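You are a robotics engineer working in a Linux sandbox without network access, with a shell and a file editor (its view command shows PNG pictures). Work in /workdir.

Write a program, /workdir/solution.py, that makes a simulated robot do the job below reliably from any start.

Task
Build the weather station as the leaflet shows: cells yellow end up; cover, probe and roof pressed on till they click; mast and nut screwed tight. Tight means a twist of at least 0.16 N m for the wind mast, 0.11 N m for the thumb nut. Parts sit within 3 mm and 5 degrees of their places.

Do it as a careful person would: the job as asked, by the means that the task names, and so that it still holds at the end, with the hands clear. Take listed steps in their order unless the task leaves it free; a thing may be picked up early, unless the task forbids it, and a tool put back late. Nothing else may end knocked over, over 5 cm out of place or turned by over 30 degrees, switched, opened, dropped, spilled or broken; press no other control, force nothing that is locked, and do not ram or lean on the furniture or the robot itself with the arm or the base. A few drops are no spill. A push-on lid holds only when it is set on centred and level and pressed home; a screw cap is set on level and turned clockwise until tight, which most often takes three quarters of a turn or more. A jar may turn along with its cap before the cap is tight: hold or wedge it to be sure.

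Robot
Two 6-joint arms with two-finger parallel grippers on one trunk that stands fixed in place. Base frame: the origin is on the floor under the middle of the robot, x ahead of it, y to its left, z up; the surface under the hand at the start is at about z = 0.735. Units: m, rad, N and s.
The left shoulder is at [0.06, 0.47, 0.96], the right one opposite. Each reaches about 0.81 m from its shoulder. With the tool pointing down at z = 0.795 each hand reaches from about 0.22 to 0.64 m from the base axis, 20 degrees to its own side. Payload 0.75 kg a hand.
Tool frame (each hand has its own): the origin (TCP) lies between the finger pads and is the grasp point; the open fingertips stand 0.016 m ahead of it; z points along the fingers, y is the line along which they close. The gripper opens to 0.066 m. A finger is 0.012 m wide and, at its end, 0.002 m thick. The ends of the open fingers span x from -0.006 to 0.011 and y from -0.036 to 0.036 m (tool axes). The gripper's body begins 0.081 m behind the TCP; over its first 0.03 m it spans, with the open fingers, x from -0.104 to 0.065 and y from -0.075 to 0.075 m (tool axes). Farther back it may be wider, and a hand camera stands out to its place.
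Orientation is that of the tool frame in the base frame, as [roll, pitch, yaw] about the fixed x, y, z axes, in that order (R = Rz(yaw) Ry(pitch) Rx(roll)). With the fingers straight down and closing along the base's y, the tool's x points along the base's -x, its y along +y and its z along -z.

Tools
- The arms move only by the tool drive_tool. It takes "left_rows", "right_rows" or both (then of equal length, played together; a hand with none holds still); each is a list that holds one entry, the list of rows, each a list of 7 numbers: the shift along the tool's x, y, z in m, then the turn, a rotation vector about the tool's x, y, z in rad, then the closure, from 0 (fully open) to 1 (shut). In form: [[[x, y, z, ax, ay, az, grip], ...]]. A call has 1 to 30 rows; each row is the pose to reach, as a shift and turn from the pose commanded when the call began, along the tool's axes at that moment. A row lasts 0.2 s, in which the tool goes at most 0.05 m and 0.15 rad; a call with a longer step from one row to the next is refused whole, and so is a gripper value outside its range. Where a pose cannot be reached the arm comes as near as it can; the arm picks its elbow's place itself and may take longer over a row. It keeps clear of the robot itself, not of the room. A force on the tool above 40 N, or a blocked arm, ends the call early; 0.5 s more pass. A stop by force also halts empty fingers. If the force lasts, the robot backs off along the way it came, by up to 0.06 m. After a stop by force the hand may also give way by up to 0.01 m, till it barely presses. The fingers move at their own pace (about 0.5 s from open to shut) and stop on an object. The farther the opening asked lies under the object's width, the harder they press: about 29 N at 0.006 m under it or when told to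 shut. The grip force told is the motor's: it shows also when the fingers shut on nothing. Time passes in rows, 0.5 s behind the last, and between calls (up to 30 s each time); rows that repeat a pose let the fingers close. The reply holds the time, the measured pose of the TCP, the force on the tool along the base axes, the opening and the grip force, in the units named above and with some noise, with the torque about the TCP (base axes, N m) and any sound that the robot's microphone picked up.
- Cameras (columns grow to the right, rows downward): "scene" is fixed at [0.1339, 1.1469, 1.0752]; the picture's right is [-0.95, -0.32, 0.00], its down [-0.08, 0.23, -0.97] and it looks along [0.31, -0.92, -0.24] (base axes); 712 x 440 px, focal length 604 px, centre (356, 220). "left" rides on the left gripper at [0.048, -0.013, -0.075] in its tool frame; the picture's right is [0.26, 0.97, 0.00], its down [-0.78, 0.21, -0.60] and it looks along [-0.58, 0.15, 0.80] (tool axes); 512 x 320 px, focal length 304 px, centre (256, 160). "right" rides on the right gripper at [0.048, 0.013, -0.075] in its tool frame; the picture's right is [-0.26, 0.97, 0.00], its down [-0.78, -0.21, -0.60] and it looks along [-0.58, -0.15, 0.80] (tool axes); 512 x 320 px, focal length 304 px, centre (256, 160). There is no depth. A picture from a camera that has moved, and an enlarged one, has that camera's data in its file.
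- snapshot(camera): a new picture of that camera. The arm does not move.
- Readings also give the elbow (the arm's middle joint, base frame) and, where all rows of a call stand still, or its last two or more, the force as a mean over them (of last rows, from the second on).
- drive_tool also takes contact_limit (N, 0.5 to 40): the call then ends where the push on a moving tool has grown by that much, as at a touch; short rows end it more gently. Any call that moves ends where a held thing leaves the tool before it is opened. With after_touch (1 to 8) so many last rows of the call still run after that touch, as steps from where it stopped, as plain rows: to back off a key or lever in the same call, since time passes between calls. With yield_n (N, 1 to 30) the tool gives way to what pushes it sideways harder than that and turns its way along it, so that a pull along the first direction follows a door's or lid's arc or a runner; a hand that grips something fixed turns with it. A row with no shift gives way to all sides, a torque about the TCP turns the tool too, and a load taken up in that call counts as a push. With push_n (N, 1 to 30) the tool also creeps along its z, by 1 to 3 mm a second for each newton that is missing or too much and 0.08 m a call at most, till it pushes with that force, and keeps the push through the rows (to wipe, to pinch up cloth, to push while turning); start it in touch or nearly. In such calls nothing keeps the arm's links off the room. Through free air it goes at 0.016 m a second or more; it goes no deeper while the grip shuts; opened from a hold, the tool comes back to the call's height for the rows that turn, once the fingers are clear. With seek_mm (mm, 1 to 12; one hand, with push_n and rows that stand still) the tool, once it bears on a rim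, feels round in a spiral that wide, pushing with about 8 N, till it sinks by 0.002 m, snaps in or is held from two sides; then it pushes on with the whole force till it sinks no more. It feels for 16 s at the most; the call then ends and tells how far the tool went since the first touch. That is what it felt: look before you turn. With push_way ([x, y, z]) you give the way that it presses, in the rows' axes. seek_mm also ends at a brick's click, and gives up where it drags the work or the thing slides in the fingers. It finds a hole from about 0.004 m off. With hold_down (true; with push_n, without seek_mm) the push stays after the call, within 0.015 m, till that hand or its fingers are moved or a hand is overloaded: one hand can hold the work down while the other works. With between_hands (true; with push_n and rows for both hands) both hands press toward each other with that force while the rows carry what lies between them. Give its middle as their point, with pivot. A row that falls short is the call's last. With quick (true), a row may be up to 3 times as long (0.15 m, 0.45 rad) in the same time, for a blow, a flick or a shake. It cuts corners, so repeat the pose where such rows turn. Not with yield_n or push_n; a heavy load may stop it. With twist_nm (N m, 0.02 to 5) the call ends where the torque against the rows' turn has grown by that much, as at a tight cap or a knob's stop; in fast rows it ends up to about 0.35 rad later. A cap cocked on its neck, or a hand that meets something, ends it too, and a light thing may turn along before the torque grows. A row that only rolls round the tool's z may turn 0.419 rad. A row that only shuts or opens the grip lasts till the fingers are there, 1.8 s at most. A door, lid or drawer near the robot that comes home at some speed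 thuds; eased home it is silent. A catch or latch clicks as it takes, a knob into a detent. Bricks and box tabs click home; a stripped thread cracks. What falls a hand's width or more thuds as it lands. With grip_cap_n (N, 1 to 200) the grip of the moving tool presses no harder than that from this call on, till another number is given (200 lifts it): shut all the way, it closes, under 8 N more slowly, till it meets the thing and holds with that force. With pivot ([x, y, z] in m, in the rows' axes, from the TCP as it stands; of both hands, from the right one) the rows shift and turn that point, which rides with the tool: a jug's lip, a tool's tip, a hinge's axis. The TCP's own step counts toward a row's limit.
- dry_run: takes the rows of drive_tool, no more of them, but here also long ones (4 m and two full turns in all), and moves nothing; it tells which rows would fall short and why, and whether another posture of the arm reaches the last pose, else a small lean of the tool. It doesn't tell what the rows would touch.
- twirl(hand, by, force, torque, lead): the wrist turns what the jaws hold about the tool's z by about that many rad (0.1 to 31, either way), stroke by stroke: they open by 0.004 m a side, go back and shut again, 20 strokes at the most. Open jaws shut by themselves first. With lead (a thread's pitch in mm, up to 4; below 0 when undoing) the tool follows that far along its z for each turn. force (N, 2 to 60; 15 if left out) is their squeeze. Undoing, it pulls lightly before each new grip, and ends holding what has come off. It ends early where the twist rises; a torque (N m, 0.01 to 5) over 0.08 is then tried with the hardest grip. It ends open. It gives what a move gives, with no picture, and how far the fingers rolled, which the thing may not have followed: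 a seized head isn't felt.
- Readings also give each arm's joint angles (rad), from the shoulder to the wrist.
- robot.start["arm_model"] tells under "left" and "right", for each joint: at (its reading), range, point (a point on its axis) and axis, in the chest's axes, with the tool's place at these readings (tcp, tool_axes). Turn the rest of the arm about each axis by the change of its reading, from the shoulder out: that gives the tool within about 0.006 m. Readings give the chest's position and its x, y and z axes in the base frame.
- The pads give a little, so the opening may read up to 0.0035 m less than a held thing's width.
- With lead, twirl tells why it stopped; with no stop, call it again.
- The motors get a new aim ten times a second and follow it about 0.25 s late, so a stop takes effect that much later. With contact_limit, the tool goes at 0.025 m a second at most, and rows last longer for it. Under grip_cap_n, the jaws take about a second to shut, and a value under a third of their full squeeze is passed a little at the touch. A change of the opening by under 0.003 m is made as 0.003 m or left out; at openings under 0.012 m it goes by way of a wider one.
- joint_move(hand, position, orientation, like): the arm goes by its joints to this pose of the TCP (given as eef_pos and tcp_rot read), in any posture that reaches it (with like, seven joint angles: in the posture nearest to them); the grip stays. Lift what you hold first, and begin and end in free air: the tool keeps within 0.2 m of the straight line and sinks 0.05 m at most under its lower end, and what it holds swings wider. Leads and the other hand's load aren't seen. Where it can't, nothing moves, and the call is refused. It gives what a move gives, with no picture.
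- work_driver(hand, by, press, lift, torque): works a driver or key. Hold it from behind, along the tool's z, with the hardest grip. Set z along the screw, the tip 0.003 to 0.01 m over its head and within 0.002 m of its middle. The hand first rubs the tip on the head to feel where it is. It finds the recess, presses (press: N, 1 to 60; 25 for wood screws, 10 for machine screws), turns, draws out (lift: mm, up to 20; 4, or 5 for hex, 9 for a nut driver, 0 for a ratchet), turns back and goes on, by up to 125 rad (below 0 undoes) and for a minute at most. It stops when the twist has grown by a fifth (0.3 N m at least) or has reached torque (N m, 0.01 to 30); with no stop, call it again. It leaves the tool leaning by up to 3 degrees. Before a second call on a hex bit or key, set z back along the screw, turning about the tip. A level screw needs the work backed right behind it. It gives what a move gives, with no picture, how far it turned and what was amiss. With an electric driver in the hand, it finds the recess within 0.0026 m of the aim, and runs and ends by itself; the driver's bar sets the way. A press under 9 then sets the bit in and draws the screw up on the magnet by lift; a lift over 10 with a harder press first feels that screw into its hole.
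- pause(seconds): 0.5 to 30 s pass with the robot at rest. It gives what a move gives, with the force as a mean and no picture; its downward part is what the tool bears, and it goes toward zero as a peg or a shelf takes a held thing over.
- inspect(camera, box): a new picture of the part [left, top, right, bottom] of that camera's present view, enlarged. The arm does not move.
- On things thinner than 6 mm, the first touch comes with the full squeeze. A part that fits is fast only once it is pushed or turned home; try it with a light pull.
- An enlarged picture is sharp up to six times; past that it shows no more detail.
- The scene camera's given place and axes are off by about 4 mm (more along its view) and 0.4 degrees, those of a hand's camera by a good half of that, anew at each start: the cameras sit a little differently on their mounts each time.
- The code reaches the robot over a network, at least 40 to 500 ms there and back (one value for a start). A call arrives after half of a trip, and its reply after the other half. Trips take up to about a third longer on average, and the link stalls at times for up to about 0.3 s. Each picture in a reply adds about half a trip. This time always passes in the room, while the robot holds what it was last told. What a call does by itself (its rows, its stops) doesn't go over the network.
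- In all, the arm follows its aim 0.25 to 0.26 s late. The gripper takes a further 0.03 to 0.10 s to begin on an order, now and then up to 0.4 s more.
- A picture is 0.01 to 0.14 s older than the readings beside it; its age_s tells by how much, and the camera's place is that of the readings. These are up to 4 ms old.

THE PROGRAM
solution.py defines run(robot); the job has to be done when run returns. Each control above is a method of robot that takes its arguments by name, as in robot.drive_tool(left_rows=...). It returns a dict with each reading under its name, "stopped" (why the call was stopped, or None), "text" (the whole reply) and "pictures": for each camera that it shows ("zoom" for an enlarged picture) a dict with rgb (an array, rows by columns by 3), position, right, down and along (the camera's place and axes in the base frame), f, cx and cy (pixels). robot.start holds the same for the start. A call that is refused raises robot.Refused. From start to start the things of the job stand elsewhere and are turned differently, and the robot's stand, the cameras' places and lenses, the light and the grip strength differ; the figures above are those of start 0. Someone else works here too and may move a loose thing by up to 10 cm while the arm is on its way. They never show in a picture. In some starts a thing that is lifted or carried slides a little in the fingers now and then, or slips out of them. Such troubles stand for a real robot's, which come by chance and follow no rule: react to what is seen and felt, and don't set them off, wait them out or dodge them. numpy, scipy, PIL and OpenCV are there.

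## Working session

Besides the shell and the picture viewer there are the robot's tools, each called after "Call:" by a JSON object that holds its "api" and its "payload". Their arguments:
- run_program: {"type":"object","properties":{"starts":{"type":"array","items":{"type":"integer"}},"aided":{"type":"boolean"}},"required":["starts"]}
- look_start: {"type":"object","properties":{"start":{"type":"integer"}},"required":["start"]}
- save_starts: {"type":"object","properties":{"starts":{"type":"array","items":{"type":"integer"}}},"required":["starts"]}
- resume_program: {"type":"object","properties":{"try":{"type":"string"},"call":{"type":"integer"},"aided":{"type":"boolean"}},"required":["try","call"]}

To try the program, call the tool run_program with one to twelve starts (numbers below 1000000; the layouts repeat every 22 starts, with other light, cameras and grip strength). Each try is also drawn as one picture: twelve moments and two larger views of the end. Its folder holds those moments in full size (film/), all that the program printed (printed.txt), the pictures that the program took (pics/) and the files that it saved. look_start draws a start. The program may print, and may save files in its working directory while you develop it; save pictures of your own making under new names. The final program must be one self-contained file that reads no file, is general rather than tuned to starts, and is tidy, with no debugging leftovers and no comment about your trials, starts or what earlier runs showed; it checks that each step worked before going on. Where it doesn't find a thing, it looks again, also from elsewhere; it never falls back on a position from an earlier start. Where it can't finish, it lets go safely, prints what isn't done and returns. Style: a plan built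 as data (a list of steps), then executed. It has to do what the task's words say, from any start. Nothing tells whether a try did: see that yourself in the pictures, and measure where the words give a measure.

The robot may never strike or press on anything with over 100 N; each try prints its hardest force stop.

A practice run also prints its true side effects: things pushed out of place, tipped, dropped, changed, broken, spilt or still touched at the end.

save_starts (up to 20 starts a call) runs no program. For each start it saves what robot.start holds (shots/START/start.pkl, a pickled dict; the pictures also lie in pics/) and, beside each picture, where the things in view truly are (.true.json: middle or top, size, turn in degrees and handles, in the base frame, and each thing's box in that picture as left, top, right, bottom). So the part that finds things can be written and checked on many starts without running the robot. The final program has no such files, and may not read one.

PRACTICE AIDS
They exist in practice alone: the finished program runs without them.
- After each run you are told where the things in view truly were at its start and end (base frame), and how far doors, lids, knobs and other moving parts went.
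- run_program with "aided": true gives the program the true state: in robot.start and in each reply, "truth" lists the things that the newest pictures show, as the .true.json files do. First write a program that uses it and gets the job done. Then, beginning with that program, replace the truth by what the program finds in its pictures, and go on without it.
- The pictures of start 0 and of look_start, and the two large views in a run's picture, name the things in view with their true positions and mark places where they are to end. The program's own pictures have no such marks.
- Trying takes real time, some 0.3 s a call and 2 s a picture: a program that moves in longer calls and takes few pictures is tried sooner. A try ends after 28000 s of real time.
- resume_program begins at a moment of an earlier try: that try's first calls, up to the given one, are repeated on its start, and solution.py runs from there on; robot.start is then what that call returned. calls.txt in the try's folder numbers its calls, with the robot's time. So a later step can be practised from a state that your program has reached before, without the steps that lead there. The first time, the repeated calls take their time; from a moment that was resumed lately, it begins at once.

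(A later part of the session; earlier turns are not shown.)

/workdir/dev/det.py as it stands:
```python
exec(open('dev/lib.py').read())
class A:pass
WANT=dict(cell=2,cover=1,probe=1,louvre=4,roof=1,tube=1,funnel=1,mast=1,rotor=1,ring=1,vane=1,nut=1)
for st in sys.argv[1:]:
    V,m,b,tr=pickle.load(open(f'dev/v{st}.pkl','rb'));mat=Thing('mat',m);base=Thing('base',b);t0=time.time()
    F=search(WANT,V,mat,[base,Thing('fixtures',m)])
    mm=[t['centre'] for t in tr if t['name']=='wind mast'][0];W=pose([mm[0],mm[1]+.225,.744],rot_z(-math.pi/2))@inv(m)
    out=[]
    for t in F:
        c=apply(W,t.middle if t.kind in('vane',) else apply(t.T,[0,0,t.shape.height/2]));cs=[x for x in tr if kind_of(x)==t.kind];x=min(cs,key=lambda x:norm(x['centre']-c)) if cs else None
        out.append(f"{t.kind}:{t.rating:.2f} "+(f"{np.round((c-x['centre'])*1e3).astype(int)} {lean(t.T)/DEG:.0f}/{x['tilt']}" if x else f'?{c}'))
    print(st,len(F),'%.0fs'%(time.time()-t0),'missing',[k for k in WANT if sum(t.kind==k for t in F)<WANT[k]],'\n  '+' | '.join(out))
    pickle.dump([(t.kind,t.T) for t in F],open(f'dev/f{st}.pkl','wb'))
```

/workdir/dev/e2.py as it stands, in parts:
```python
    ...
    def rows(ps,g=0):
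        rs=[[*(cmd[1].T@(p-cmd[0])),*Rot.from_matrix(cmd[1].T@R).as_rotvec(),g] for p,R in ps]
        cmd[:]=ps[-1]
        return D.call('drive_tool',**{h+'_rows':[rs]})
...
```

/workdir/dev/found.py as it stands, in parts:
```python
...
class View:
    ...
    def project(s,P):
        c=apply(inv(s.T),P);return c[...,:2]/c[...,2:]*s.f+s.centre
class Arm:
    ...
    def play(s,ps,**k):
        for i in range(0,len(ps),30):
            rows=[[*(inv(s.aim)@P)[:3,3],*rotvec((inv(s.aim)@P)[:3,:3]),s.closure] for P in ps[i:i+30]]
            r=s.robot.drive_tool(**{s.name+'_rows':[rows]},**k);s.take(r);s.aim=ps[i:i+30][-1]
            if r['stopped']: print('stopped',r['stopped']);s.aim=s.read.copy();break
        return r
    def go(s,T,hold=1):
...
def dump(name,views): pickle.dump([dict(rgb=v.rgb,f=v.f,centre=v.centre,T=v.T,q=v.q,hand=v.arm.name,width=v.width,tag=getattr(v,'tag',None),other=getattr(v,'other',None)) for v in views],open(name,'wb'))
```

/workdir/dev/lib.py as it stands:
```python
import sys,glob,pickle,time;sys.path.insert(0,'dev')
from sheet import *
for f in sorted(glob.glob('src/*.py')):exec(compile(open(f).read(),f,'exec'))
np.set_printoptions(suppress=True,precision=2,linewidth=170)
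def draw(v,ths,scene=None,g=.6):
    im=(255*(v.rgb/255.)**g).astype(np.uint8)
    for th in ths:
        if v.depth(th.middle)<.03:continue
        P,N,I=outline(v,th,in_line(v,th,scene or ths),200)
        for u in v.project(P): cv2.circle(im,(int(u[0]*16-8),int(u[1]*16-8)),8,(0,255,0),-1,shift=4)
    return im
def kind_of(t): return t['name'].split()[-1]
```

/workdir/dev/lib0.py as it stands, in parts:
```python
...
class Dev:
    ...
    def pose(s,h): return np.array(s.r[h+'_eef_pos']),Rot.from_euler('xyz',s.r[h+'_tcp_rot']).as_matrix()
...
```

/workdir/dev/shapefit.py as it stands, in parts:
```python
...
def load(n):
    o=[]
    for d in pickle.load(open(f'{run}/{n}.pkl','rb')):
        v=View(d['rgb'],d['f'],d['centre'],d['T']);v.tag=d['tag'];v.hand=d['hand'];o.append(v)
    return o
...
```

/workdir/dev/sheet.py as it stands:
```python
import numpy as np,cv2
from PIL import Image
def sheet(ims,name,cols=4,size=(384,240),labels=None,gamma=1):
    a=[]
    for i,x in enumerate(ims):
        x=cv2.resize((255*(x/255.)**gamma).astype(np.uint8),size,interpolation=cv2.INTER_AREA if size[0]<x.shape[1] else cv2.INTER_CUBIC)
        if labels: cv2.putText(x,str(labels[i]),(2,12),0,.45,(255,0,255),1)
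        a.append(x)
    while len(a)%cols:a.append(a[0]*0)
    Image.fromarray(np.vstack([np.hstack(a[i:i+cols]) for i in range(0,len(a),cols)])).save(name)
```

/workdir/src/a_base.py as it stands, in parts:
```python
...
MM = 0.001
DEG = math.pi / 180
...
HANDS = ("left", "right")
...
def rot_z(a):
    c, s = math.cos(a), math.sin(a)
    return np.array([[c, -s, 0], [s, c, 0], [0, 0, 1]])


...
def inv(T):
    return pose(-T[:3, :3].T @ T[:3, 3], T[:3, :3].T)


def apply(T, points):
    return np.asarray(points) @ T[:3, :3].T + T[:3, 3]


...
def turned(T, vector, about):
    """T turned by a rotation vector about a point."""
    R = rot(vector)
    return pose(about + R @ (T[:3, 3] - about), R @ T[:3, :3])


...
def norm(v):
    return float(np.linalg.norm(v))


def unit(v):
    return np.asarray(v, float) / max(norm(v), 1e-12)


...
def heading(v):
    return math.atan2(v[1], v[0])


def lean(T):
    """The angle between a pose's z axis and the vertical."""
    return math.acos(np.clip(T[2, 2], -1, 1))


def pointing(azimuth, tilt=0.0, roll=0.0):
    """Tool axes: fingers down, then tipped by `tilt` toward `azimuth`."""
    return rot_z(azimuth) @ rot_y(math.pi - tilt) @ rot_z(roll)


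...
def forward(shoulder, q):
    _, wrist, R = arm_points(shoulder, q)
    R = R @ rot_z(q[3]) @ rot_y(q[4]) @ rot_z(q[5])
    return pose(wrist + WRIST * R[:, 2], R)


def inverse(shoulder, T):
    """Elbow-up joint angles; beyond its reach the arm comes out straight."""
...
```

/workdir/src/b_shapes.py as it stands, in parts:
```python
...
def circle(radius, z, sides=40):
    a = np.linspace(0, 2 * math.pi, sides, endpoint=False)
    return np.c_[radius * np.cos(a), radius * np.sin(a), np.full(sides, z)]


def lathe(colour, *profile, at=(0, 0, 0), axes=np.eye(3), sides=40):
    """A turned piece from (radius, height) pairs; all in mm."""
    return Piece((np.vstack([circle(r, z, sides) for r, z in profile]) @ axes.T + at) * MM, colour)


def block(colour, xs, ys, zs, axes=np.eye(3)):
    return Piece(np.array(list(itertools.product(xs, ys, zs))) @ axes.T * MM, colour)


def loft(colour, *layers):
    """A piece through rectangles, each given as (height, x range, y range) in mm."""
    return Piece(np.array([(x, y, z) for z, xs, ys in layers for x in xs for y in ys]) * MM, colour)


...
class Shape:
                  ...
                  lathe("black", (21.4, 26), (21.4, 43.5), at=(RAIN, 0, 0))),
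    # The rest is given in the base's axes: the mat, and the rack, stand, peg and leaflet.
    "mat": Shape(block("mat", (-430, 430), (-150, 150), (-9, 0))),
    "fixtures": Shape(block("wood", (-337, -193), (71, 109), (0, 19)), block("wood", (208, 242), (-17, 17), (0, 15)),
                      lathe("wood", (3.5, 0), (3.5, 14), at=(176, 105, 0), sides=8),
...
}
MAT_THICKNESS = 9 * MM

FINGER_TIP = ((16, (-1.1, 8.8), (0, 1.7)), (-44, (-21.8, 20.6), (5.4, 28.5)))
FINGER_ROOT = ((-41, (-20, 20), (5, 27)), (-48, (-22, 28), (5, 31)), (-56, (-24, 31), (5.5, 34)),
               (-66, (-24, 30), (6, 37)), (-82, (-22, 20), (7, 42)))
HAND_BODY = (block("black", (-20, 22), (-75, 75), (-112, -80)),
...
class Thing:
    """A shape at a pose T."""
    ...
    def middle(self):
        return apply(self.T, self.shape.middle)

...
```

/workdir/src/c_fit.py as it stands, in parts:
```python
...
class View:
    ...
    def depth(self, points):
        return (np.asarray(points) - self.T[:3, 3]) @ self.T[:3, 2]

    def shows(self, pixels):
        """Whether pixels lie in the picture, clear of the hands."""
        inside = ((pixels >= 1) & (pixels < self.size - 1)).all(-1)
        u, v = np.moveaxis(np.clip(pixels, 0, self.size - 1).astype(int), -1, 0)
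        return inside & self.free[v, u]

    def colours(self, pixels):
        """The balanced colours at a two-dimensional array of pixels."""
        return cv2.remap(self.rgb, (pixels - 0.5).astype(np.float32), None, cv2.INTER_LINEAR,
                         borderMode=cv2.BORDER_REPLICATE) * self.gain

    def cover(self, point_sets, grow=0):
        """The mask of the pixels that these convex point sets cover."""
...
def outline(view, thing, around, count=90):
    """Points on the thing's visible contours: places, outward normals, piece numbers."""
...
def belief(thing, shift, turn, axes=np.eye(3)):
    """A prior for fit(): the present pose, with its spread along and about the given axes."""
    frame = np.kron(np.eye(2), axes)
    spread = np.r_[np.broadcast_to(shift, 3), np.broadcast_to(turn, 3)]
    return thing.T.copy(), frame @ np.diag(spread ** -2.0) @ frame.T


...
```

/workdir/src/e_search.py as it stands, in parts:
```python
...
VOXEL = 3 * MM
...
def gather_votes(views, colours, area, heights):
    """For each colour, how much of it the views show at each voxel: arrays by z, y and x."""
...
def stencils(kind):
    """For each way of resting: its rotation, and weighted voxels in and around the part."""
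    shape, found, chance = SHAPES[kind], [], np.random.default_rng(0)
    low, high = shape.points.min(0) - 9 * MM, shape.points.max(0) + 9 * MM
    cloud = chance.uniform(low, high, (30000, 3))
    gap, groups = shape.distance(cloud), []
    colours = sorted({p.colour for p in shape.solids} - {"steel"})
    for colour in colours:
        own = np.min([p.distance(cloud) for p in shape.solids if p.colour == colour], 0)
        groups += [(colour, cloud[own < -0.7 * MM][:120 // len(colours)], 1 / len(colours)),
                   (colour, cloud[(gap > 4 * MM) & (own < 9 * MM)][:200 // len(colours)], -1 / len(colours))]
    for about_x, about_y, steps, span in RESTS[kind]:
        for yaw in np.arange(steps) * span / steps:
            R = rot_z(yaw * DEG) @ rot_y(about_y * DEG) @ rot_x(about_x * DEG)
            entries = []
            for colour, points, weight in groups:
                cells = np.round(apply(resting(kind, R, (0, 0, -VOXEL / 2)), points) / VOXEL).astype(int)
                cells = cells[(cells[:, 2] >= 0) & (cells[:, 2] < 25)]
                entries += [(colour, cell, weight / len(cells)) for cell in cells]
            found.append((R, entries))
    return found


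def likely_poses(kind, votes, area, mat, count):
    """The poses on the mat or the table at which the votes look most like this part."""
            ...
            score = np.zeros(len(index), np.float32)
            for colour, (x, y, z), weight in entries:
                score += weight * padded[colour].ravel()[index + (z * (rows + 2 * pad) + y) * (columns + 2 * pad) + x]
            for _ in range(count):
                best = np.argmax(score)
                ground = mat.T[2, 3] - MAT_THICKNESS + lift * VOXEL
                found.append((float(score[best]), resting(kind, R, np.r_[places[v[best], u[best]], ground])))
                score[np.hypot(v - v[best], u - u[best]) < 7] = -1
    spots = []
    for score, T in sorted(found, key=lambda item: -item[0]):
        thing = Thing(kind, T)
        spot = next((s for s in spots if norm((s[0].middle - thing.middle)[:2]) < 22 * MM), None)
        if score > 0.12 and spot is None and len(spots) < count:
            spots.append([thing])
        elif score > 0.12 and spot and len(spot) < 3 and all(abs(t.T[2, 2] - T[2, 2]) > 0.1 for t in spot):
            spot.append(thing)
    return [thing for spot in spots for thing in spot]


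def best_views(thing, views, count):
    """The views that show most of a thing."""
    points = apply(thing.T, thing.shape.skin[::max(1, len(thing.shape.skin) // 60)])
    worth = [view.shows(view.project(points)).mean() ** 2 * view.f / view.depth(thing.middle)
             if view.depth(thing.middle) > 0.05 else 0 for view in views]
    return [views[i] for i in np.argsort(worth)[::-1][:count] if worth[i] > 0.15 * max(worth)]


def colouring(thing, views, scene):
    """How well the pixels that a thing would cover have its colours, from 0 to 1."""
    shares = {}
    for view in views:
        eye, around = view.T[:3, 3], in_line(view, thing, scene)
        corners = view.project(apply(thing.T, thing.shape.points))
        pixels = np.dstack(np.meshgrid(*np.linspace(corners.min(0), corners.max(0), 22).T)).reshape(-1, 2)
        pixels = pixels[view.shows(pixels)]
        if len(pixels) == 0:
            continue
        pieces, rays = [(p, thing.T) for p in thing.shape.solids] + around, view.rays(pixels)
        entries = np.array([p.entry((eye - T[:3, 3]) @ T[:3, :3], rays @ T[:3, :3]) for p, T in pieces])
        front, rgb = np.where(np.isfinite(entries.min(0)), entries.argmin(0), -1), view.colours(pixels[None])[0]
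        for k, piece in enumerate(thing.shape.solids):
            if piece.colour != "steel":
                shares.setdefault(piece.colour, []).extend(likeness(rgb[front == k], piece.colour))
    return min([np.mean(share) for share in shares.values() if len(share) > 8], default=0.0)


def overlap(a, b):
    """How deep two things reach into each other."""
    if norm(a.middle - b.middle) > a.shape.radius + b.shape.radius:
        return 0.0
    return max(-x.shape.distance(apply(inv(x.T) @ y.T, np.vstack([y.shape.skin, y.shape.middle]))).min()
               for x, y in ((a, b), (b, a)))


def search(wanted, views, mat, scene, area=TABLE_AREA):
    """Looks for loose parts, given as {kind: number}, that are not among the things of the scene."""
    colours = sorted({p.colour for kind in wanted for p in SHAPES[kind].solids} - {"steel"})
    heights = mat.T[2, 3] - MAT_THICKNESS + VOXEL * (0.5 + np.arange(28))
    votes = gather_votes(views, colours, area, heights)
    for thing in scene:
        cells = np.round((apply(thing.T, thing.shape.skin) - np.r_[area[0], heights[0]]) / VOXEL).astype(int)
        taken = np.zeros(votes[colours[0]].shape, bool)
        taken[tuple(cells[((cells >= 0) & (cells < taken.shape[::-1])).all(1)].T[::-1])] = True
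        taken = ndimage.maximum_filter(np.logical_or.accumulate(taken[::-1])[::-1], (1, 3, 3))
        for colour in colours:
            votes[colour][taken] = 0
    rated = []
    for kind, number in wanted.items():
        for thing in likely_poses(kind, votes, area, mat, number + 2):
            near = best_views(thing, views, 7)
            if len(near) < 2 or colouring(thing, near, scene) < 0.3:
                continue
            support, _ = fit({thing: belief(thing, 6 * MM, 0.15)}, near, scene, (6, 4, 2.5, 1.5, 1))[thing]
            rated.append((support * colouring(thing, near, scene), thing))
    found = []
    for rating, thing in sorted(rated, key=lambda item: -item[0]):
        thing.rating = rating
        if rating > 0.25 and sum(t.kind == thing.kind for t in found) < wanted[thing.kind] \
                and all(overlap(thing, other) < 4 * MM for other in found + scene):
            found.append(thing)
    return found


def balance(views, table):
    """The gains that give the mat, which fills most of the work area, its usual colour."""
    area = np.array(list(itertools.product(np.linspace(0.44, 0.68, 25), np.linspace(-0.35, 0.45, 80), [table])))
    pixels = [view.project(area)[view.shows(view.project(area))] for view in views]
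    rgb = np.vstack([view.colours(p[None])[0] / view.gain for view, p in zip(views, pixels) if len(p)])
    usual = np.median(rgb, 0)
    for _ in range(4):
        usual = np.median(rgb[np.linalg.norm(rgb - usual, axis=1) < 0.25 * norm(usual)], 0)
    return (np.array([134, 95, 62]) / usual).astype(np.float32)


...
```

View /workdir/pics/a.png

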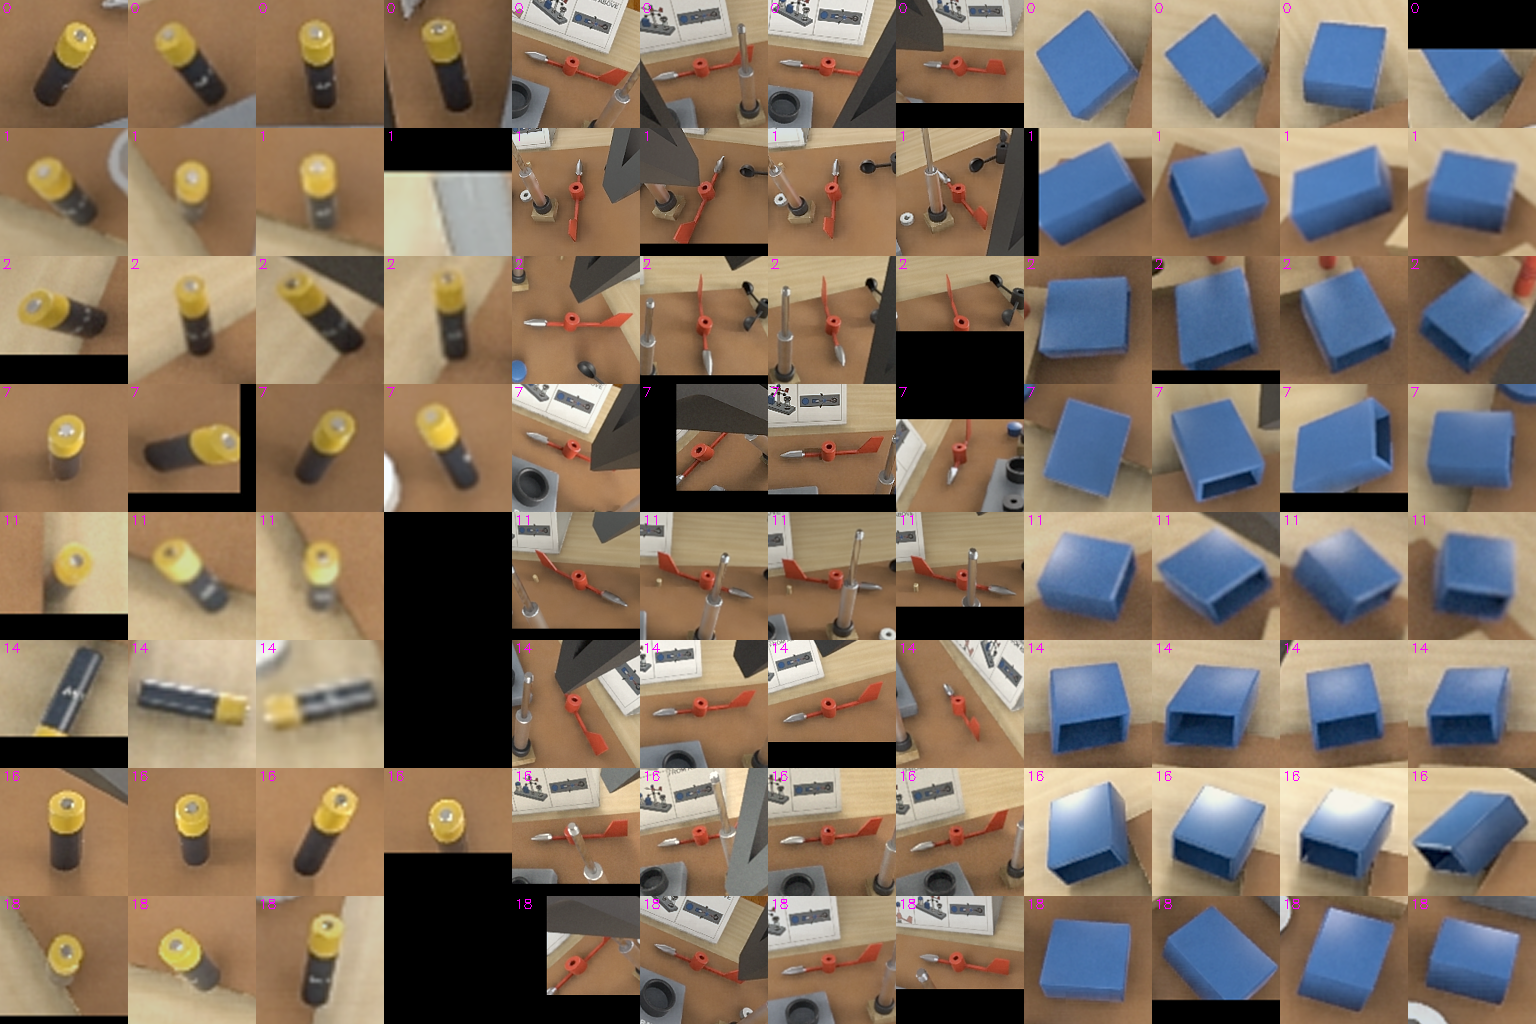

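```bash
cd /workdir && python - <<'E'
s=open('src/b_shapes.py').read()
i=s.index('    "fixtures"');j=s.index('}\nMAT_TH')
s=s[:i]+'''    "rack": Shape(block("wood", (-337, -193), (71, 109), (0, 19))),
    "stand": Shape(block("wood", (208, 242), (-17, 17), (0, 15))),
    "peg": Shape(lathe("wood", (3.5, 0), (3.5, 14), at=(176, 105, 0), sides=8)),
    "leaflet": Shape(loft("paper", (-9, (-240, 240), (166, 176)), (270, (-240, 240), (327, 337)))),
'''+s[j:]
s=s.replace("# The rest is given in the base's axes: the mat, and the rack, stand, peg and leaflet.","# The mat and what belongs to it share one origin, under the base's middle.")
s=s.replace('MAT_THICKNESS = 9 * MM\n','''MAT_THICKNESS = 9 * MM
# Parts that may stand in a holder on the mat: the holder, and the part's place there in mm.
HOMES = {"probe": ("rack", (-215, 90, 6)), "mast": ("stand", (225, 0, 5)), "vane": ("peg", (176, 105, 0))}
HOLDERS = [holder for holder, _ in HOMES.values()]
''')
open('src/b_shapes.py','w').write(s)

s=open('src/e_search.py').read()
i=s.index('    spots = []\n');j=s.index('def best_views')
s=s[:i]+'''    spots = []
    for score, T in sorted(found, key=lambda item: -item[0]):
        thing = Thing(kind, T)
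        spot = next((s for s in spots if norm((s[0].middle - thing.middle)[:2]) < 22 * MM), None)
        if score > 0.12 and spot is None and len(spots) < count:
            spots.append([thing])
        elif score > 0.12 and spot and len(spot) < 4 and all(norm(t.T[2] - T[2]) > 0.002 for t in spot):
            spot.append(thing)
    guesses = [thing for spot in spots for thing in spot]
    if kind in ("probe", "mast"):
        guesses.append(Thing(kind, mat.T @ pose(np.array(HOMES[kind][1]) * MM)))
    return guesses


def heights_over_ground(points, mat):
    local = apply(inv(mat.T), points)
    on_mat = (np.abs(local[:, :2]) < mat.shape.points[:, :2].max(0)).all(1)
    return local[:, 2] + np.where(on_mat, 0, MAT_THICKNESS)


def at_home(thing, mat):
    """Whether a part stands in its holder."""
    return thing.kind in HOMES and lean(thing.T) < 15 * DEG \\
        and norm(apply(inv(mat.T), thing.T[:3, 3]) - np.array(HOMES[thing.kind][1]) * MM) < 8 * MM


def on_edge(thing, mat):
    """Whether a part lies across the mat's edge."""
    return np.ptp(heights_over_ground(apply(thing.T, thing.shape.points) * [1, 1, 0], mat)) > 0.8 * MAT_THICKNESS


def resting_belief(thing, mat, shift):
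    """A prior for a part that rests where it was last thought to be, give or take `shift`."""
    tip = 0.2 if on_edge(thing, mat) or 0.15 < abs(thing.T[2, 2]) < 0.99 or thing.kind == "vane" else 0.03
    return belief(thing, (shift, shift, 3 * MM), (tip, tip, 0.2))


'''+s[j:]
s=s.replace('''    return min([np.mean(share) for share in shares.values() if len(share) > 8], default=0.0)''','''    means = [np.mean(share) for share in shares.values() if len(share) > 8]
    return float(np.prod(means)) ** (1 / len(means)) if means else 0.0


def openness(cover, views):
    """Above zero if the cover's foot looks open or its head looks shut; None if neither end shows."""
    grid = np.array(list(itertools.product(np.linspace(-17, 17, 9), np.linspace(-8, 8, 5)))) * MM
    signs = []
    for view, (sign, z) in itertools.product(views, ((1, 0.0), (-1, cover.shape.height))):
        points = apply(cover.T, np.c_[grid, np.full(len(grid), z)])
        facing, pixels = -sign * unit(view.T[:3, 3] - points.mean(0)) @ cover.T[:3, 2], view.project(points)
        if facing > 0.25 and view.shows(pixels).all():
            rgb = view.colours(pixels[None])[0]
            if np.median(rgb[:, 2] - rgb[:, 0]) > 5:
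                signs.append(sign * math.log(78 / np.percentile(rgb[:, 2], 30)))
    print(np.round(signs,1))
    return float(np.mean(signs)) if signs else None


def turn_over(thing):
    """Swaps a part's two ends."""
    thing.T = turned(thing.T, math.pi * thing.T[:3, 1], thing.middle)''')
i=s.index('    for thing in scene:\n        cells');j=s.index('def balance')
s=s[:i]+'''    solid = [thing for thing in scene if thing.kind not in HOLDERS]
    for thing in solid:
        cells = np.round((apply(thing.T, thing.shape.skin) - np.r_[area[0], heights[0]]) / VOXEL).astype(int)
        taken = np.zeros(votes[colours[0]].shape, bool)
        taken[tuple(cells[((cells >= 0) & (cells < taken.shape[::-1])).all(1)].T[::-1])] = True
        taken = ndimage.maximum_filter(np.logical_or.accumulate(taken[::-1])[::-1], (1, 3, 3))
        for colour in colours:
            votes[colour][taken] = 0
    rated = []
    for kind, number in wanted.items():
        for thing in likely_poses(kind, votes, area, mat, number + 2):
            near = best_views(thing, views, 7)
            if len(near) < 2 or colouring(thing, near, scene) < 0.2:
                continue
            support, _ = fit({thing: resting_belief(thing, mat, 6 * MM)}, near, scene, (6, 4, 2.5, 1.5, 1))[thing]
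            gap = 0 if at_home(thing, mat) else heights_over_ground(apply(thing.T, thing.shape.skin), mat).min()
            usual = 0.85 if thing.T[2, 2] < -0.5 else 1.0
            rated.append((usual * support * colouring(thing, near, scene) / (1 + (gap / (7 * MM)) ** 2), thing))
    found = []
    for rating, thing in sorted(rated, key=lambda item: -item[0]):
        thing.rating = rating
        if rating > 0.25 and sum(t.kind == thing.kind for t in found) < wanted[thing.kind] \\
                and all(overlap(thing, other) < 4 * MM for other in found + solid):
            found.append(thing)
    for thing in found:
        if thing.kind == "cover" and (openness(thing, views) or 0) < 0:
            turn_over(thing)
    return found


'''+s[j:]
open('src/e_search.py','w').write(s)
s=open('dev/det.py').read()
s=s.replace("[base,Thing('fixtures',m)]","[base]+[Thing(k,m) for k in HOLDERS+['leaflet']]").replace("t.middle if t.kind in('vane',)","apply(t.T,[-.005,0,.02]) if t.kind in('vane',)")
s=s.replace("""{np.round((c-x['centre'])*1e3).astype(int)} {lean(t.T)/DEG:.0f}/{x['tilt']}" if""","""{'' if norm(c-x['centre'])<.003 or t.kind=='rotor' else np.round((c-x['centre'])*1e3).astype(int)}{'' if abs(lean(t.T)/DEG-x['tilt'])<4 else (round(lean(t.T)/DEG),x['tilt'])}" if""")
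open('dev/det.py','w').write(s)
E
export OMP_NUM_THREADS=1 OPENBLAS_NUM_THREADS=1; (python dev/det.py 0 2 7 11 & python dev/det.py 1 14 16 18; wait)
```

```text
[-0.1 -0.2 -0.2 -0.2 -0.3 -0.1 -0.2]
0 16 13s missing [] 
  probe:0.93  | roof:0.87  | tube:0.84  | cover:0.81 [ 1  2 -3] | louvre:0.79  | louvre:0.76  | louvre:0.74  | funnel:0.74  | louvre:0.73  | ring:0.71 (35, 40) | mast:0.69  | nut:0.67 (6, 0) | rotor:0.63  | cell:0.54  | cell:0.50  | vane:0.31 [ 0 11  1]
[0.2 0.7 0.7 0.4 0.7 0.2]
2 16 13s missing [] 
  probe:0.84  | roof:0.82  | nut:0.79  | funnel:0.75  | louvre:0.71 [-1 -2  3] | tube:0.68  | louvre:0.67  | louvre:0.64  | louvre:0.64  | cover:0.63 [ 0 -1  4] | mast:0.60  | ring:0.56  | rotor:0.48  | cell:0.44  | cell:0.30  | vane:0.26 [-12   1   3]
[-0.4 -0.4 -0.6 -0.7 -0.6]
7 16 15s missing [] 
  roof:0.88  | probe:0.88  | louvre:0.77  | cover:0.76  | nut:0.74  | louvre:0.74  | louvre:0.73  | louvre:0.72  | funnel:0.71  | tube:0.70  | ring:0.70  | mast:0.67  | rotor:0.56  | cell:0.44  | cell:0.42  | vane:0.28 [ 0 10  1]
[0.1 0.1 0.2 0.3 0.4 0.3 0.5 0.3]
11 15 10s missing ['vane'] 
  tube:0.87  | nut:0.87  | roof:0.84  | probe:0.80  | louvre:0.76  | cover:0.72  | ring:0.69  | louvre:0.65 [-1 -1  3] | louvre:0.65 [-1 -2  2](5, 0) | louvre:0.62  | rotor:0.62  | mast:0.54  | cell:0.38  | funnel:0.34 [-3 -1  2](63, 59) | cell:0.25 
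[-0.   0.1  0.1]
1 15 13s missing ['tube'] 
  probe:0.91  | roof:0.91  | cover:0.83  | louvre:0.79  | louvre:0.78  | louvre:0.77  | louvre:0.77  | nut:0.72  | rotor:0.70  | mast:0.68  | funnel:0.64 (4, 0) | ring:0.52  | vane:0.41 [11  0  1] | cell:0.37  | cell:0.31 
[0.1 0.3 0.4 0.3 0.3 0.5 0.4 0.4 0.4 0.2 0.4 0.4]
14 15 15s missing ['tube'] 
  roof:0.92  | probe:0.89  | nut:0.84 (7, 0) | cover:0.83  | louvre:0.79  | louvre:0.77  | funnel:0.75  | louvre:0.74  | louvre:0.72  | ring:0.67  | rotor:0.66  | mast:0.66  | cell:0.56  | cell:0.41  | vane:0.29 [ 0 11  1]
[ 0.   0.1  0.   0.1 -0.3 -0.2]
16 15 15s missing ['vane'] 
  probe:0.87  | tube:0.83  | roof:0.83  | louvre:0.79  | louvre:0.78  | funnel:0.70  | louvre:0.70  | nut:0.67 (179, 0) | louvre:0.66  | mast:0.61 [-2  1  3] | ring:0.59 (6, 0) | cell:0.52  | cell:0.52  | rotor:0.42  | cover:0.34 [-5 -3  2](79, 90)
[-0.1 -0.2 -0.3 -0.2 -0.2]
18 15 11s missing ['ring'] 
  roof:0.93  | probe:0.92  | louvre:0.86  | louvre:0.80  | cover:0.80  | louvre:0.79  | louvre:0.79  | tube:0.75  | funnel:0.66  | rotor:0.64  | mast:0.60  | nut:0.54  | cell:0.49  | cell:0.42  | vane:0.29 [ 0 11  1]
```

```bash
cd /workdir && cat > dev/dbg.py <<'E'
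exec(open('dev/lib.py').read())
class A:pass
ims=[];lab=[]
for a in sys.argv[1:]:
    st,k=a.split(':')
    V,m,b,tr=pickle.load(open(f'dev/v{st}.pkl','rb'));mat=Thing('mat',m);base=Thing('base',b);F=[Thing(*x) for x in pickle.load(open(f'dev/f{st}.pkl','rb'))]
    mm=[t['centre'] for t in tr if t['name']=='wind mast'][0];W=m@inv(pose([mm[0],mm[1]+.225,.744],rot_z(-math.pi/2)))
    x=[x for x in tr if kind_of(x)==k][0]
    t=([t for t in F if t.kind==k]+[Thing(k,pose(apply(W,x['centre'])-SHAPES[k].middle))])[0];vs=best_views(t,V,7)
    print(a,x['centre'],x['yaw'],heading(t.T[:3,0])/DEG,fit({t:resting_belief(t,mat,.003)},vs,[base],(2,1))[t],colouring(t,vs,[base]))
    for v in vs[:6]:
        u=v.project(t.middle);r=t.shape.radius*v.f/v.depth(t.middle)*1.2
        im=cv2.warpAffine(v.rgb,np.array([[r/128,0,u[0]-r-.5],[0,r/128,u[1]-r-.5]]),(256,256),flags=cv2.WARP_INVERSE_MAP|cv2.INTER_CUBIC)
        im=np.clip(im*v.gain,0,255).astype(np.uint8)
        for p in (v.project(outline(v,t,[])[0])-u+r)*128/r:cv2.circle(im,(int(p[0]),int(p[1])),1,(0,255,0),-1)
        ims.append(im[::-1,::-1]);lab.append(a)
    while len(ims)%6:ims.append(ims[0]*0);lab.append('')
sheet(ims,'pics/a.png',6,(256,256),lab,.8)
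E
python dev/dbg.py 14:vane 1:tube 14:tube 18:ring
```

```text
14:vane [0.645, -0.226, 0.764] -90.0 -91.35358390718788 (0.510934393638171, 257) 0.55647212266922
1:tube [0.412, 0.208, 0.779] -162.0 0.0 (0.9448441247002398, 394) 0.8502331972122192
14:tube [0.428, -0.229, 0.779] 134.0 0.0 (0.985, 394) 0.8856257200241089
18:ring [0.59, -0.21, 0.748] 18.0 0.0 (0.6884615384615385, 179) 0.5793778896331787
```

View /workdir/pics/a.png

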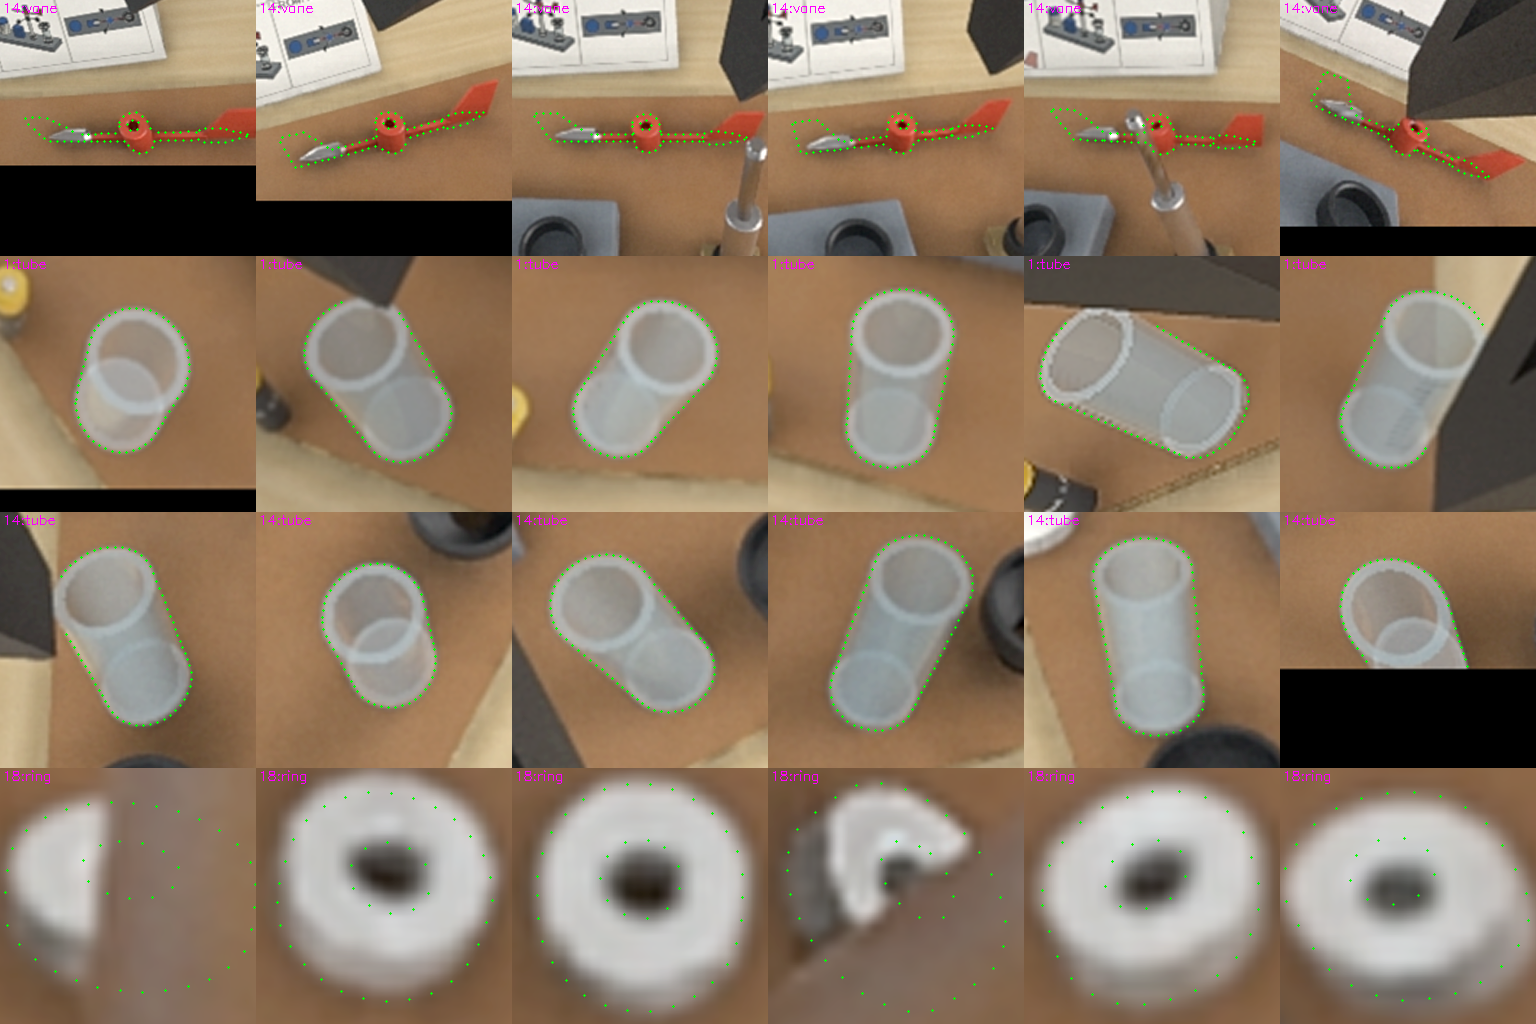

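```bash
cd /workdir && python - <<'E'
s=open('src/e_search.py').read()
s=s.replace("cloud[own < -0.7 * MM]","cloud[own < 0.2 * MM]")
s=s.replace("all(norm(t.T[2] - T[2]) > 0.002 for t in spot)","all(norm(t.T[2] - T[2]) > 0.002 or\n                                                             t.T[:3, 0] @ T[:3, 0] + t.T[:3, 2] @ T[:3, 2] < 0.3 for t in spot)")
i=s.index('    solid = [thing for thing in scene');j=s.index('def balance')
s=s[:i]+'''    found = []
    for least in (0.55, 0.4, 0.25):
        known = scene + found
        solid = [thing for thing in known if thing.kind not in HOLDERS]
        for thing in solid:
            clear_votes(votes, np.r_[area[0], heights[0]], thing)
        missing = {kind: number - sum(t.kind == kind for t in found) for kind, number in wanted.items()}
        guesses = [thing for kind, number in missing.items() if number
                   for thing in likely_poses(kind, votes, area, mat, number + 2)]
        for rating, _, thing in sorted(((rate(t, views, mat, known), k, t) for k, t in enumerate(guesses)), reverse=True):
            if rating > least and missing[thing.kind] and all(overlap(thing, other) < 4 * MM for other in solid):
                missing[thing.kind] -= 1
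                thing.rating = rating
                found.append(thing)
                solid.append(thing)
    return found


'''+s[j:]
s=s.replace('''def search(''','''def clear_votes(votes, corner, thing):
    """Takes away the votes on and under a known thing."""
    taken = np.zeros(next(iter(votes.values())).shape, bool)
    cells = np.round((apply(thing.T, thing.shape.skin) - corner) / VOXEL).astype(int)
    taken[tuple(cells[((cells >= 0) & (cells < taken.shape[::-1])).all(1)].T[::-1])] = True
    taken = ndimage.maximum_filter(np.logical_or.accumulate(taken[::-1])[::-1], (1, 3, 3))
    for volume in votes.values():
        volume[taken] = 0


def rate(thing, views, mat, scene):
    """Fits a guess at a resting part to the views; returns how believable it is, from 0 to 1."""
    views = best_views(thing, views, 7)
    if len(views) < 2 or colouring(thing, views, scene) < 0.2:
        return 0.0
    support, _ = fit({thing: resting_belief(thing, mat, 6 * MM)}, views, scene, (6, 4, 2.5, 1.5, 1))[thing]
    gap = 0 if at_home(thing, mat) else heights_over_ground(apply(thing.T, thing.shape.skin), mat).min()
    usual = 0.8 if thing.T[2, 2] < -0.5 else 1.0
    return usual * support * colouring(thing, views, scene) / (1 + (gap / (7 * MM)) ** 2)


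def search(''')
s=s.replace('''    for thing in found:
        if thing.kind == "cover" and (openness(thing, views) or 0) < 0:
            turn_over(thing)
''','')
open('src/e_search.py','w').write(s)
s=open('dev/det.py').read()
s=s.replace("for t in F:\n","for t in F:\n        if t.rating>.6 and t.T[2,2]>.99:continue\n")
open('dev/det.py','w').write(s)
E
export OMP_NUM_THREADS=1 OPENBLAS_NUM_THREADS=1; (python dev/det.py 0 2 7 11 & python dev/det.py 1 14 16 18; wait)
```

```text
0 16 15s missing [] 
  cover:0.80 [ 1  2 -3] | louvre:0.79  | louvre:0.73  | ring:0.72 (35, 40) | cell:0.55  | cell:0.50 
2 16 16s missing [] 
  roof:0.82  | cover:0.63 [ 0 -1  4] | ring:0.57 [-1 -1  3](23, 0) | rotor:0.49  | cell:0.45  | cell:0.30 
7 16 15s missing [] 
  cover:0.77 (76, 106) | louvre:0.77  | rotor:0.56  | cell:0.44  | cell:0.43 
11 16 17s missing [] 
  roof:0.84  | cover:0.72  | mast:0.54  | cell:0.38  | funnel:0.34 [-3 -1  2](63, 59) | cell:0.25 
1 15 16s missing ['tube'] 
  cover:0.83  | ring:0.60  | cell:0.37  | cell:0.32 
14 15 16s missing ['tube'] 
  cover:0.82  | ring:0.68 [-1  0  4](17, 0) | cell:0.56  | cell:0.41 
16 15 19s missing ['cover'] 
  roof:0.83  | ring:0.60 [-2  1  3](8, 0) | cell:0.53  | cell:0.52  | rotor:0.42 
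18 15 15s missing ['tube'] 
  roof:0.93  | cover:0.80  | ring:0.57 [-1 -1  4](23, 0) | nut:0.54  | cell:0.49  | cell:0.42 
```

```bash
cd /workdir && cat > dev/dbg2.py <<'E'
exec(open('dev/lib.py').read())
class A:pass
ims=[]
for a in sys.argv[1:]:
    st,k=a.split(':')
    V,m,b,tr=pickle.load(open(f'dev/v{st}.pkl','rb'));mat=Thing('mat',m);base=Thing('base',b);F=[Thing(*x) for x in pickle.load(open(f'dev/f{st}.pkl','rb'))]
    c=SHAPES[k].solids[0].colour;h=m[2,3]-.009+VOXEL*(.5+np.arange(28));votes=gather_votes(V,[c],TABLE_AREA,h)
    sc=[t for t in F if t.kind!=k]+[base,Thing('leaflet',m)]
    for t in sc:clear_votes(votes,np.r_[TABLE_AREA[0],h[0]],t)
    ims.append(np.dstack([votes[c][i].T[::-1,::-1]*255 for i in(4,10,20)]))
    print(a,[(x['centre'],x['tilt']) for x in tr if kind_of(x)==k])
    for t in likely_poses(k,votes,TABLE_AREA,mat,3):print('  ',t.middle*1e3,round(lean(t.T)/DEG),'%.2f'%rate(t,V,mat,sc),t.middle*1e3,round(lean(t.T)/DEG),'%.2f'%colouring(t,best_views(t,V,7),sc),max((round(overlap(t,o)*1e3),o.kind) for o in sc))
sheet(ims,'pics/a.png',3,(430,200))
E
python dev/dbg2.py 14:tube 18:tube 16:cover
```

```text
14:tube [([0.428, -0.229, 0.779], 0)]
   [782.    42.   770.15] 0 0.00 [782.    42.   770.15] 0 0.00 (0, 'vane')
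   [782.    48.   752.15] 90 0.00 [782.    48.   752.15] 90 0.00 (0, 'vane')
   [782.   168.   770.15] 0 0.06 [780.97 168.05 770.4 ] 0 0.72 (0, 'vane')
   [785.   150.   752.15] 90 0.03 [784.16 149.22 752.14] 90 0.53 (0, 'vane')
   [782.     6.   770.15] 0 0.00 [782.     6.   770.15] 0 0.00 (0, 'vane')
   [782.     0.   752.15] 90 0.00 [782.     0.   752.15] 90 0.00 (0, 'vane')
18:tube [([0.354, -0.019, 0.752], 90)]
   [782.    78.   770.25] 0 0.00 [782.    78.   770.25] 0 0.00 (0, 'vane')
   [782.   -48.   770.25] 0 0.00 [782.   -48.   770.25] 0 0.00 (0, 'vane')
   [782.   -78.   770.25] 0 0.00 [782.   -78.   770.25] 0 0.00 (0, 'vane')
16:cover [([0.738, 0.453, 0.754], 90)]
   [728.   459.   748.81] 90 0.05 [729.49 456.89 749.54] 100 0.72 (0, 'vane')
   [731.   459.   758.41] 90 0.08 [736.85 459.7  751.87] 89 0.71 (0, 'vane')
   [734.   462.   748.81] 90 0.10 [733.67 461.54 748.28] 91 0.74 (0, 'vane')
   [722.   450.   767.41] 90 0.24 [727.59 447.59 769.61] 90 0.64 (0, 'vane')
   [752.   459.   748.81] 90 0.07 [745.89 457.69 747.08] 90 0.68 (0, 'vane')
   [755.   462.   748.81] 90 0.05 [747.44 460.43 746.33] 90 0.65 (0, 'vane')
   [746.   474.   758.41] 90 0.06 [741.56 472.69 756.68] 89 0.54 (0, 'vane')
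   [752.   453.   762.67] 0 0.06 [755.73 456.82 762.02] 1 0.40 (0, 'vane')
   [737.   480.   748.81] 90 0.21 [732.75 468.87 751.35] 90 0.68 (0, 'vane')
   [737.   480.   748.81] 90 0.09 [735.32 474.51 748.01] 91 0.64 (0, 'vane')
```

View /workdir/pics/a.png

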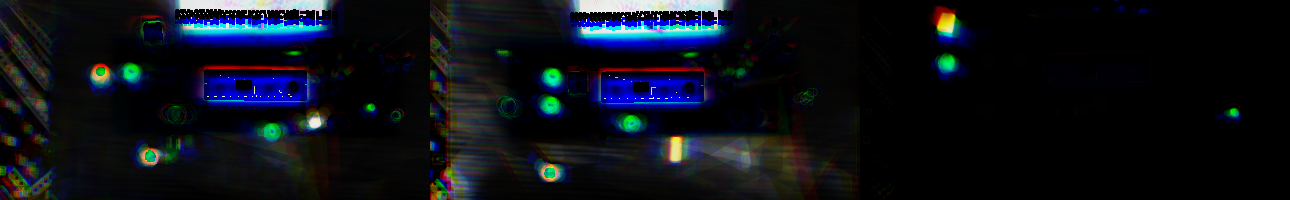

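```bash
cd /workdir && python - <<'E'
s=open('src/e_search.py').read()
i=s.index('def clear_votes');j=s.index('def rate(')
s=s[:i]+'''def clear_votes(votes, corner, thing):
    """Takes away the votes on, over and under a known thing."""
    taken = np.zeros(next(iter(votes.values())).shape[1:], np.uint8)
    for piece in thing.shape.solids:
        cells = np.round((apply(thing.T, piece.points)[:, :2] - corner) / VOXEL).astype(np.int32)
        cv2.fillConvexPoly(taken, cv2.convexHull(cells), 1)
    for volume in votes.values():
        volume[:, ndimage.maximum_filter(taken, 11 if thing.kind == "leaflet" else 3) > 0] = 0


'''+s[j:]
s=s.replace("clear_votes(votes, np.r_[area[0], heights[0]], thing)","clear_votes(votes, area[0], thing)")
s=s.replace('''    support, _ = fit({thing: resting_belief(thing, mat, 6 * MM)}, views, scene, (6, 4, 2.5, 1.5, 1))[thing]''',
'''    reaches = (12, 10, 8)[:3 if thing.kind in ("cover", "funnel") else 0] + (6, 4, 2.5, 1.5, 1)
    support, _ = fit({thing: resting_belief(thing, mat, 8 * MM)}, views, scene, reaches)[thing]''')
open('src/e_search.py','w').write(s)
s=open('src/b_shapes.py').read()
s=s.replace('''loft("paper", (-9, (-240, 240), (166, 176)), (270, (-240, 240), (327, 337)))''','''loft("paper", (-9, (-235, 235), (168, 337)), (270, (-235, 235), (329, 337)))''')
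open('src/b_shapes.py','w').write(s)
E
sed -i 's/np.r_\[TABLE_AREA\[0\],h\[0\]\]/TABLE_AREA[0]/' dev/dbg2.py
export OMP_NUM_THREADS=1 OPENBLAS_NUM_THREADS=1; (python dev/det.py 0 2 7 11 & python dev/det.py 1 14 16 18; wait)
```

```text
1 16 16s missing [] 
  cover:0.83  | ring:0.59  | cell:0.37  | cell:0.36 
14 16 15s missing [] 
  cover:0.82  | ring:0.67 [-1  0  3](17, 0) | cell:0.55  | cell:0.41 
16 16 17s missing [] 
  roof:0.83  | cover:0.65  | ring:0.60 [-1  1  3](9, 0) | cell:0.52  | cell:0.52  | rotor:0.42 
18 16 15s missing [] 
  roof:0.93  | cover:0.80  | tube:0.75  | ring:0.57 [-1 -1  4](23, 0) | nut:0.54  | cell:0.49  | cell:0.42 
0 16 15s missing [] 
  cover:0.80 [ 1  2 -3] | louvre:0.79  | louvre:0.73  | ring:0.72 (35, 40) | cell:0.55  | cell:0.50 
2 16 16s missing [] 
  roof:0.82  | cover:0.62 [ 0 -1  4] | ring:0.57 [-1 -1  3](23, 0) | rotor:0.49  | cell:0.45  | cell:0.30 
7 16 15s missing [] 
  louvre:0.77  | cover:0.77 (76, 106) | rotor:0.56  | cell:0.44  | cell:0.43 
11 16 16s missing [] 
  roof:0.84  | cover:0.74  | mast:0.54  | cell:0.38  | funnel:0.34  | cell:0.26 
```

```bash
cd /workdir
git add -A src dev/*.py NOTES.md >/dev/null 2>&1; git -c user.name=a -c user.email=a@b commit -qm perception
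cat > dev/e5.py <<'E'
def run(robot):
    arms=[Arm(robot,h) for h in HANDS];rng=np.random.default_rng(0);log=[]
    L,R=arms
    R.go(pose([.25,-.45,1.08],pointing(0)))
    for a,p,az,t in ((L,(.54,.25,.87),-25,45),(L,(.57,.05,.87),-40,45),(L,(.35,.3,.86),-30,40),(R,(.5,-.3,.87),20,30),(R,(.54,.0,.98),70,45)):
        a.go(pose(np.r_[p[:2],1.03],pointing(az*DEG,t*DEG)));a.go(pose(p,pointing(az*DEG,t*DEG)))
        c0=inverse(a.shoulder,a.aim);c=c0.copy();d=np.ones(6);rows=[]
        for k in range(50):
            d=np.where(abs(c-c0)>[.015,.025,.02,.02,.02,.02],-np.sign(c-c0),d)
            if k%7!=6:c=c+d*rng.choice([.5,1,2,4,8],6)*1e-3*[.7,1.5,1,1,1,1]
            a.play([forward(a.shoulder,c)]*(1+k%2));rows.append(np.r_[c,a.q,a.r[a.name+'_ft_force']])
        log.append(np.array(rows));a.go(pose(np.r_[p[:2],1.03],pointing(az*DEG,t*DEG)))
        if p[0]==.35:a.go(pose([.25,.45,1.08],pointing(0)))
    pickle.dump(log,open('log.pkl','wb'));print(a.r['text'])
E
cat src/a_base.py dev/found.py dev/e5.py > solution.py
```

```text
bash: git: command not found
```

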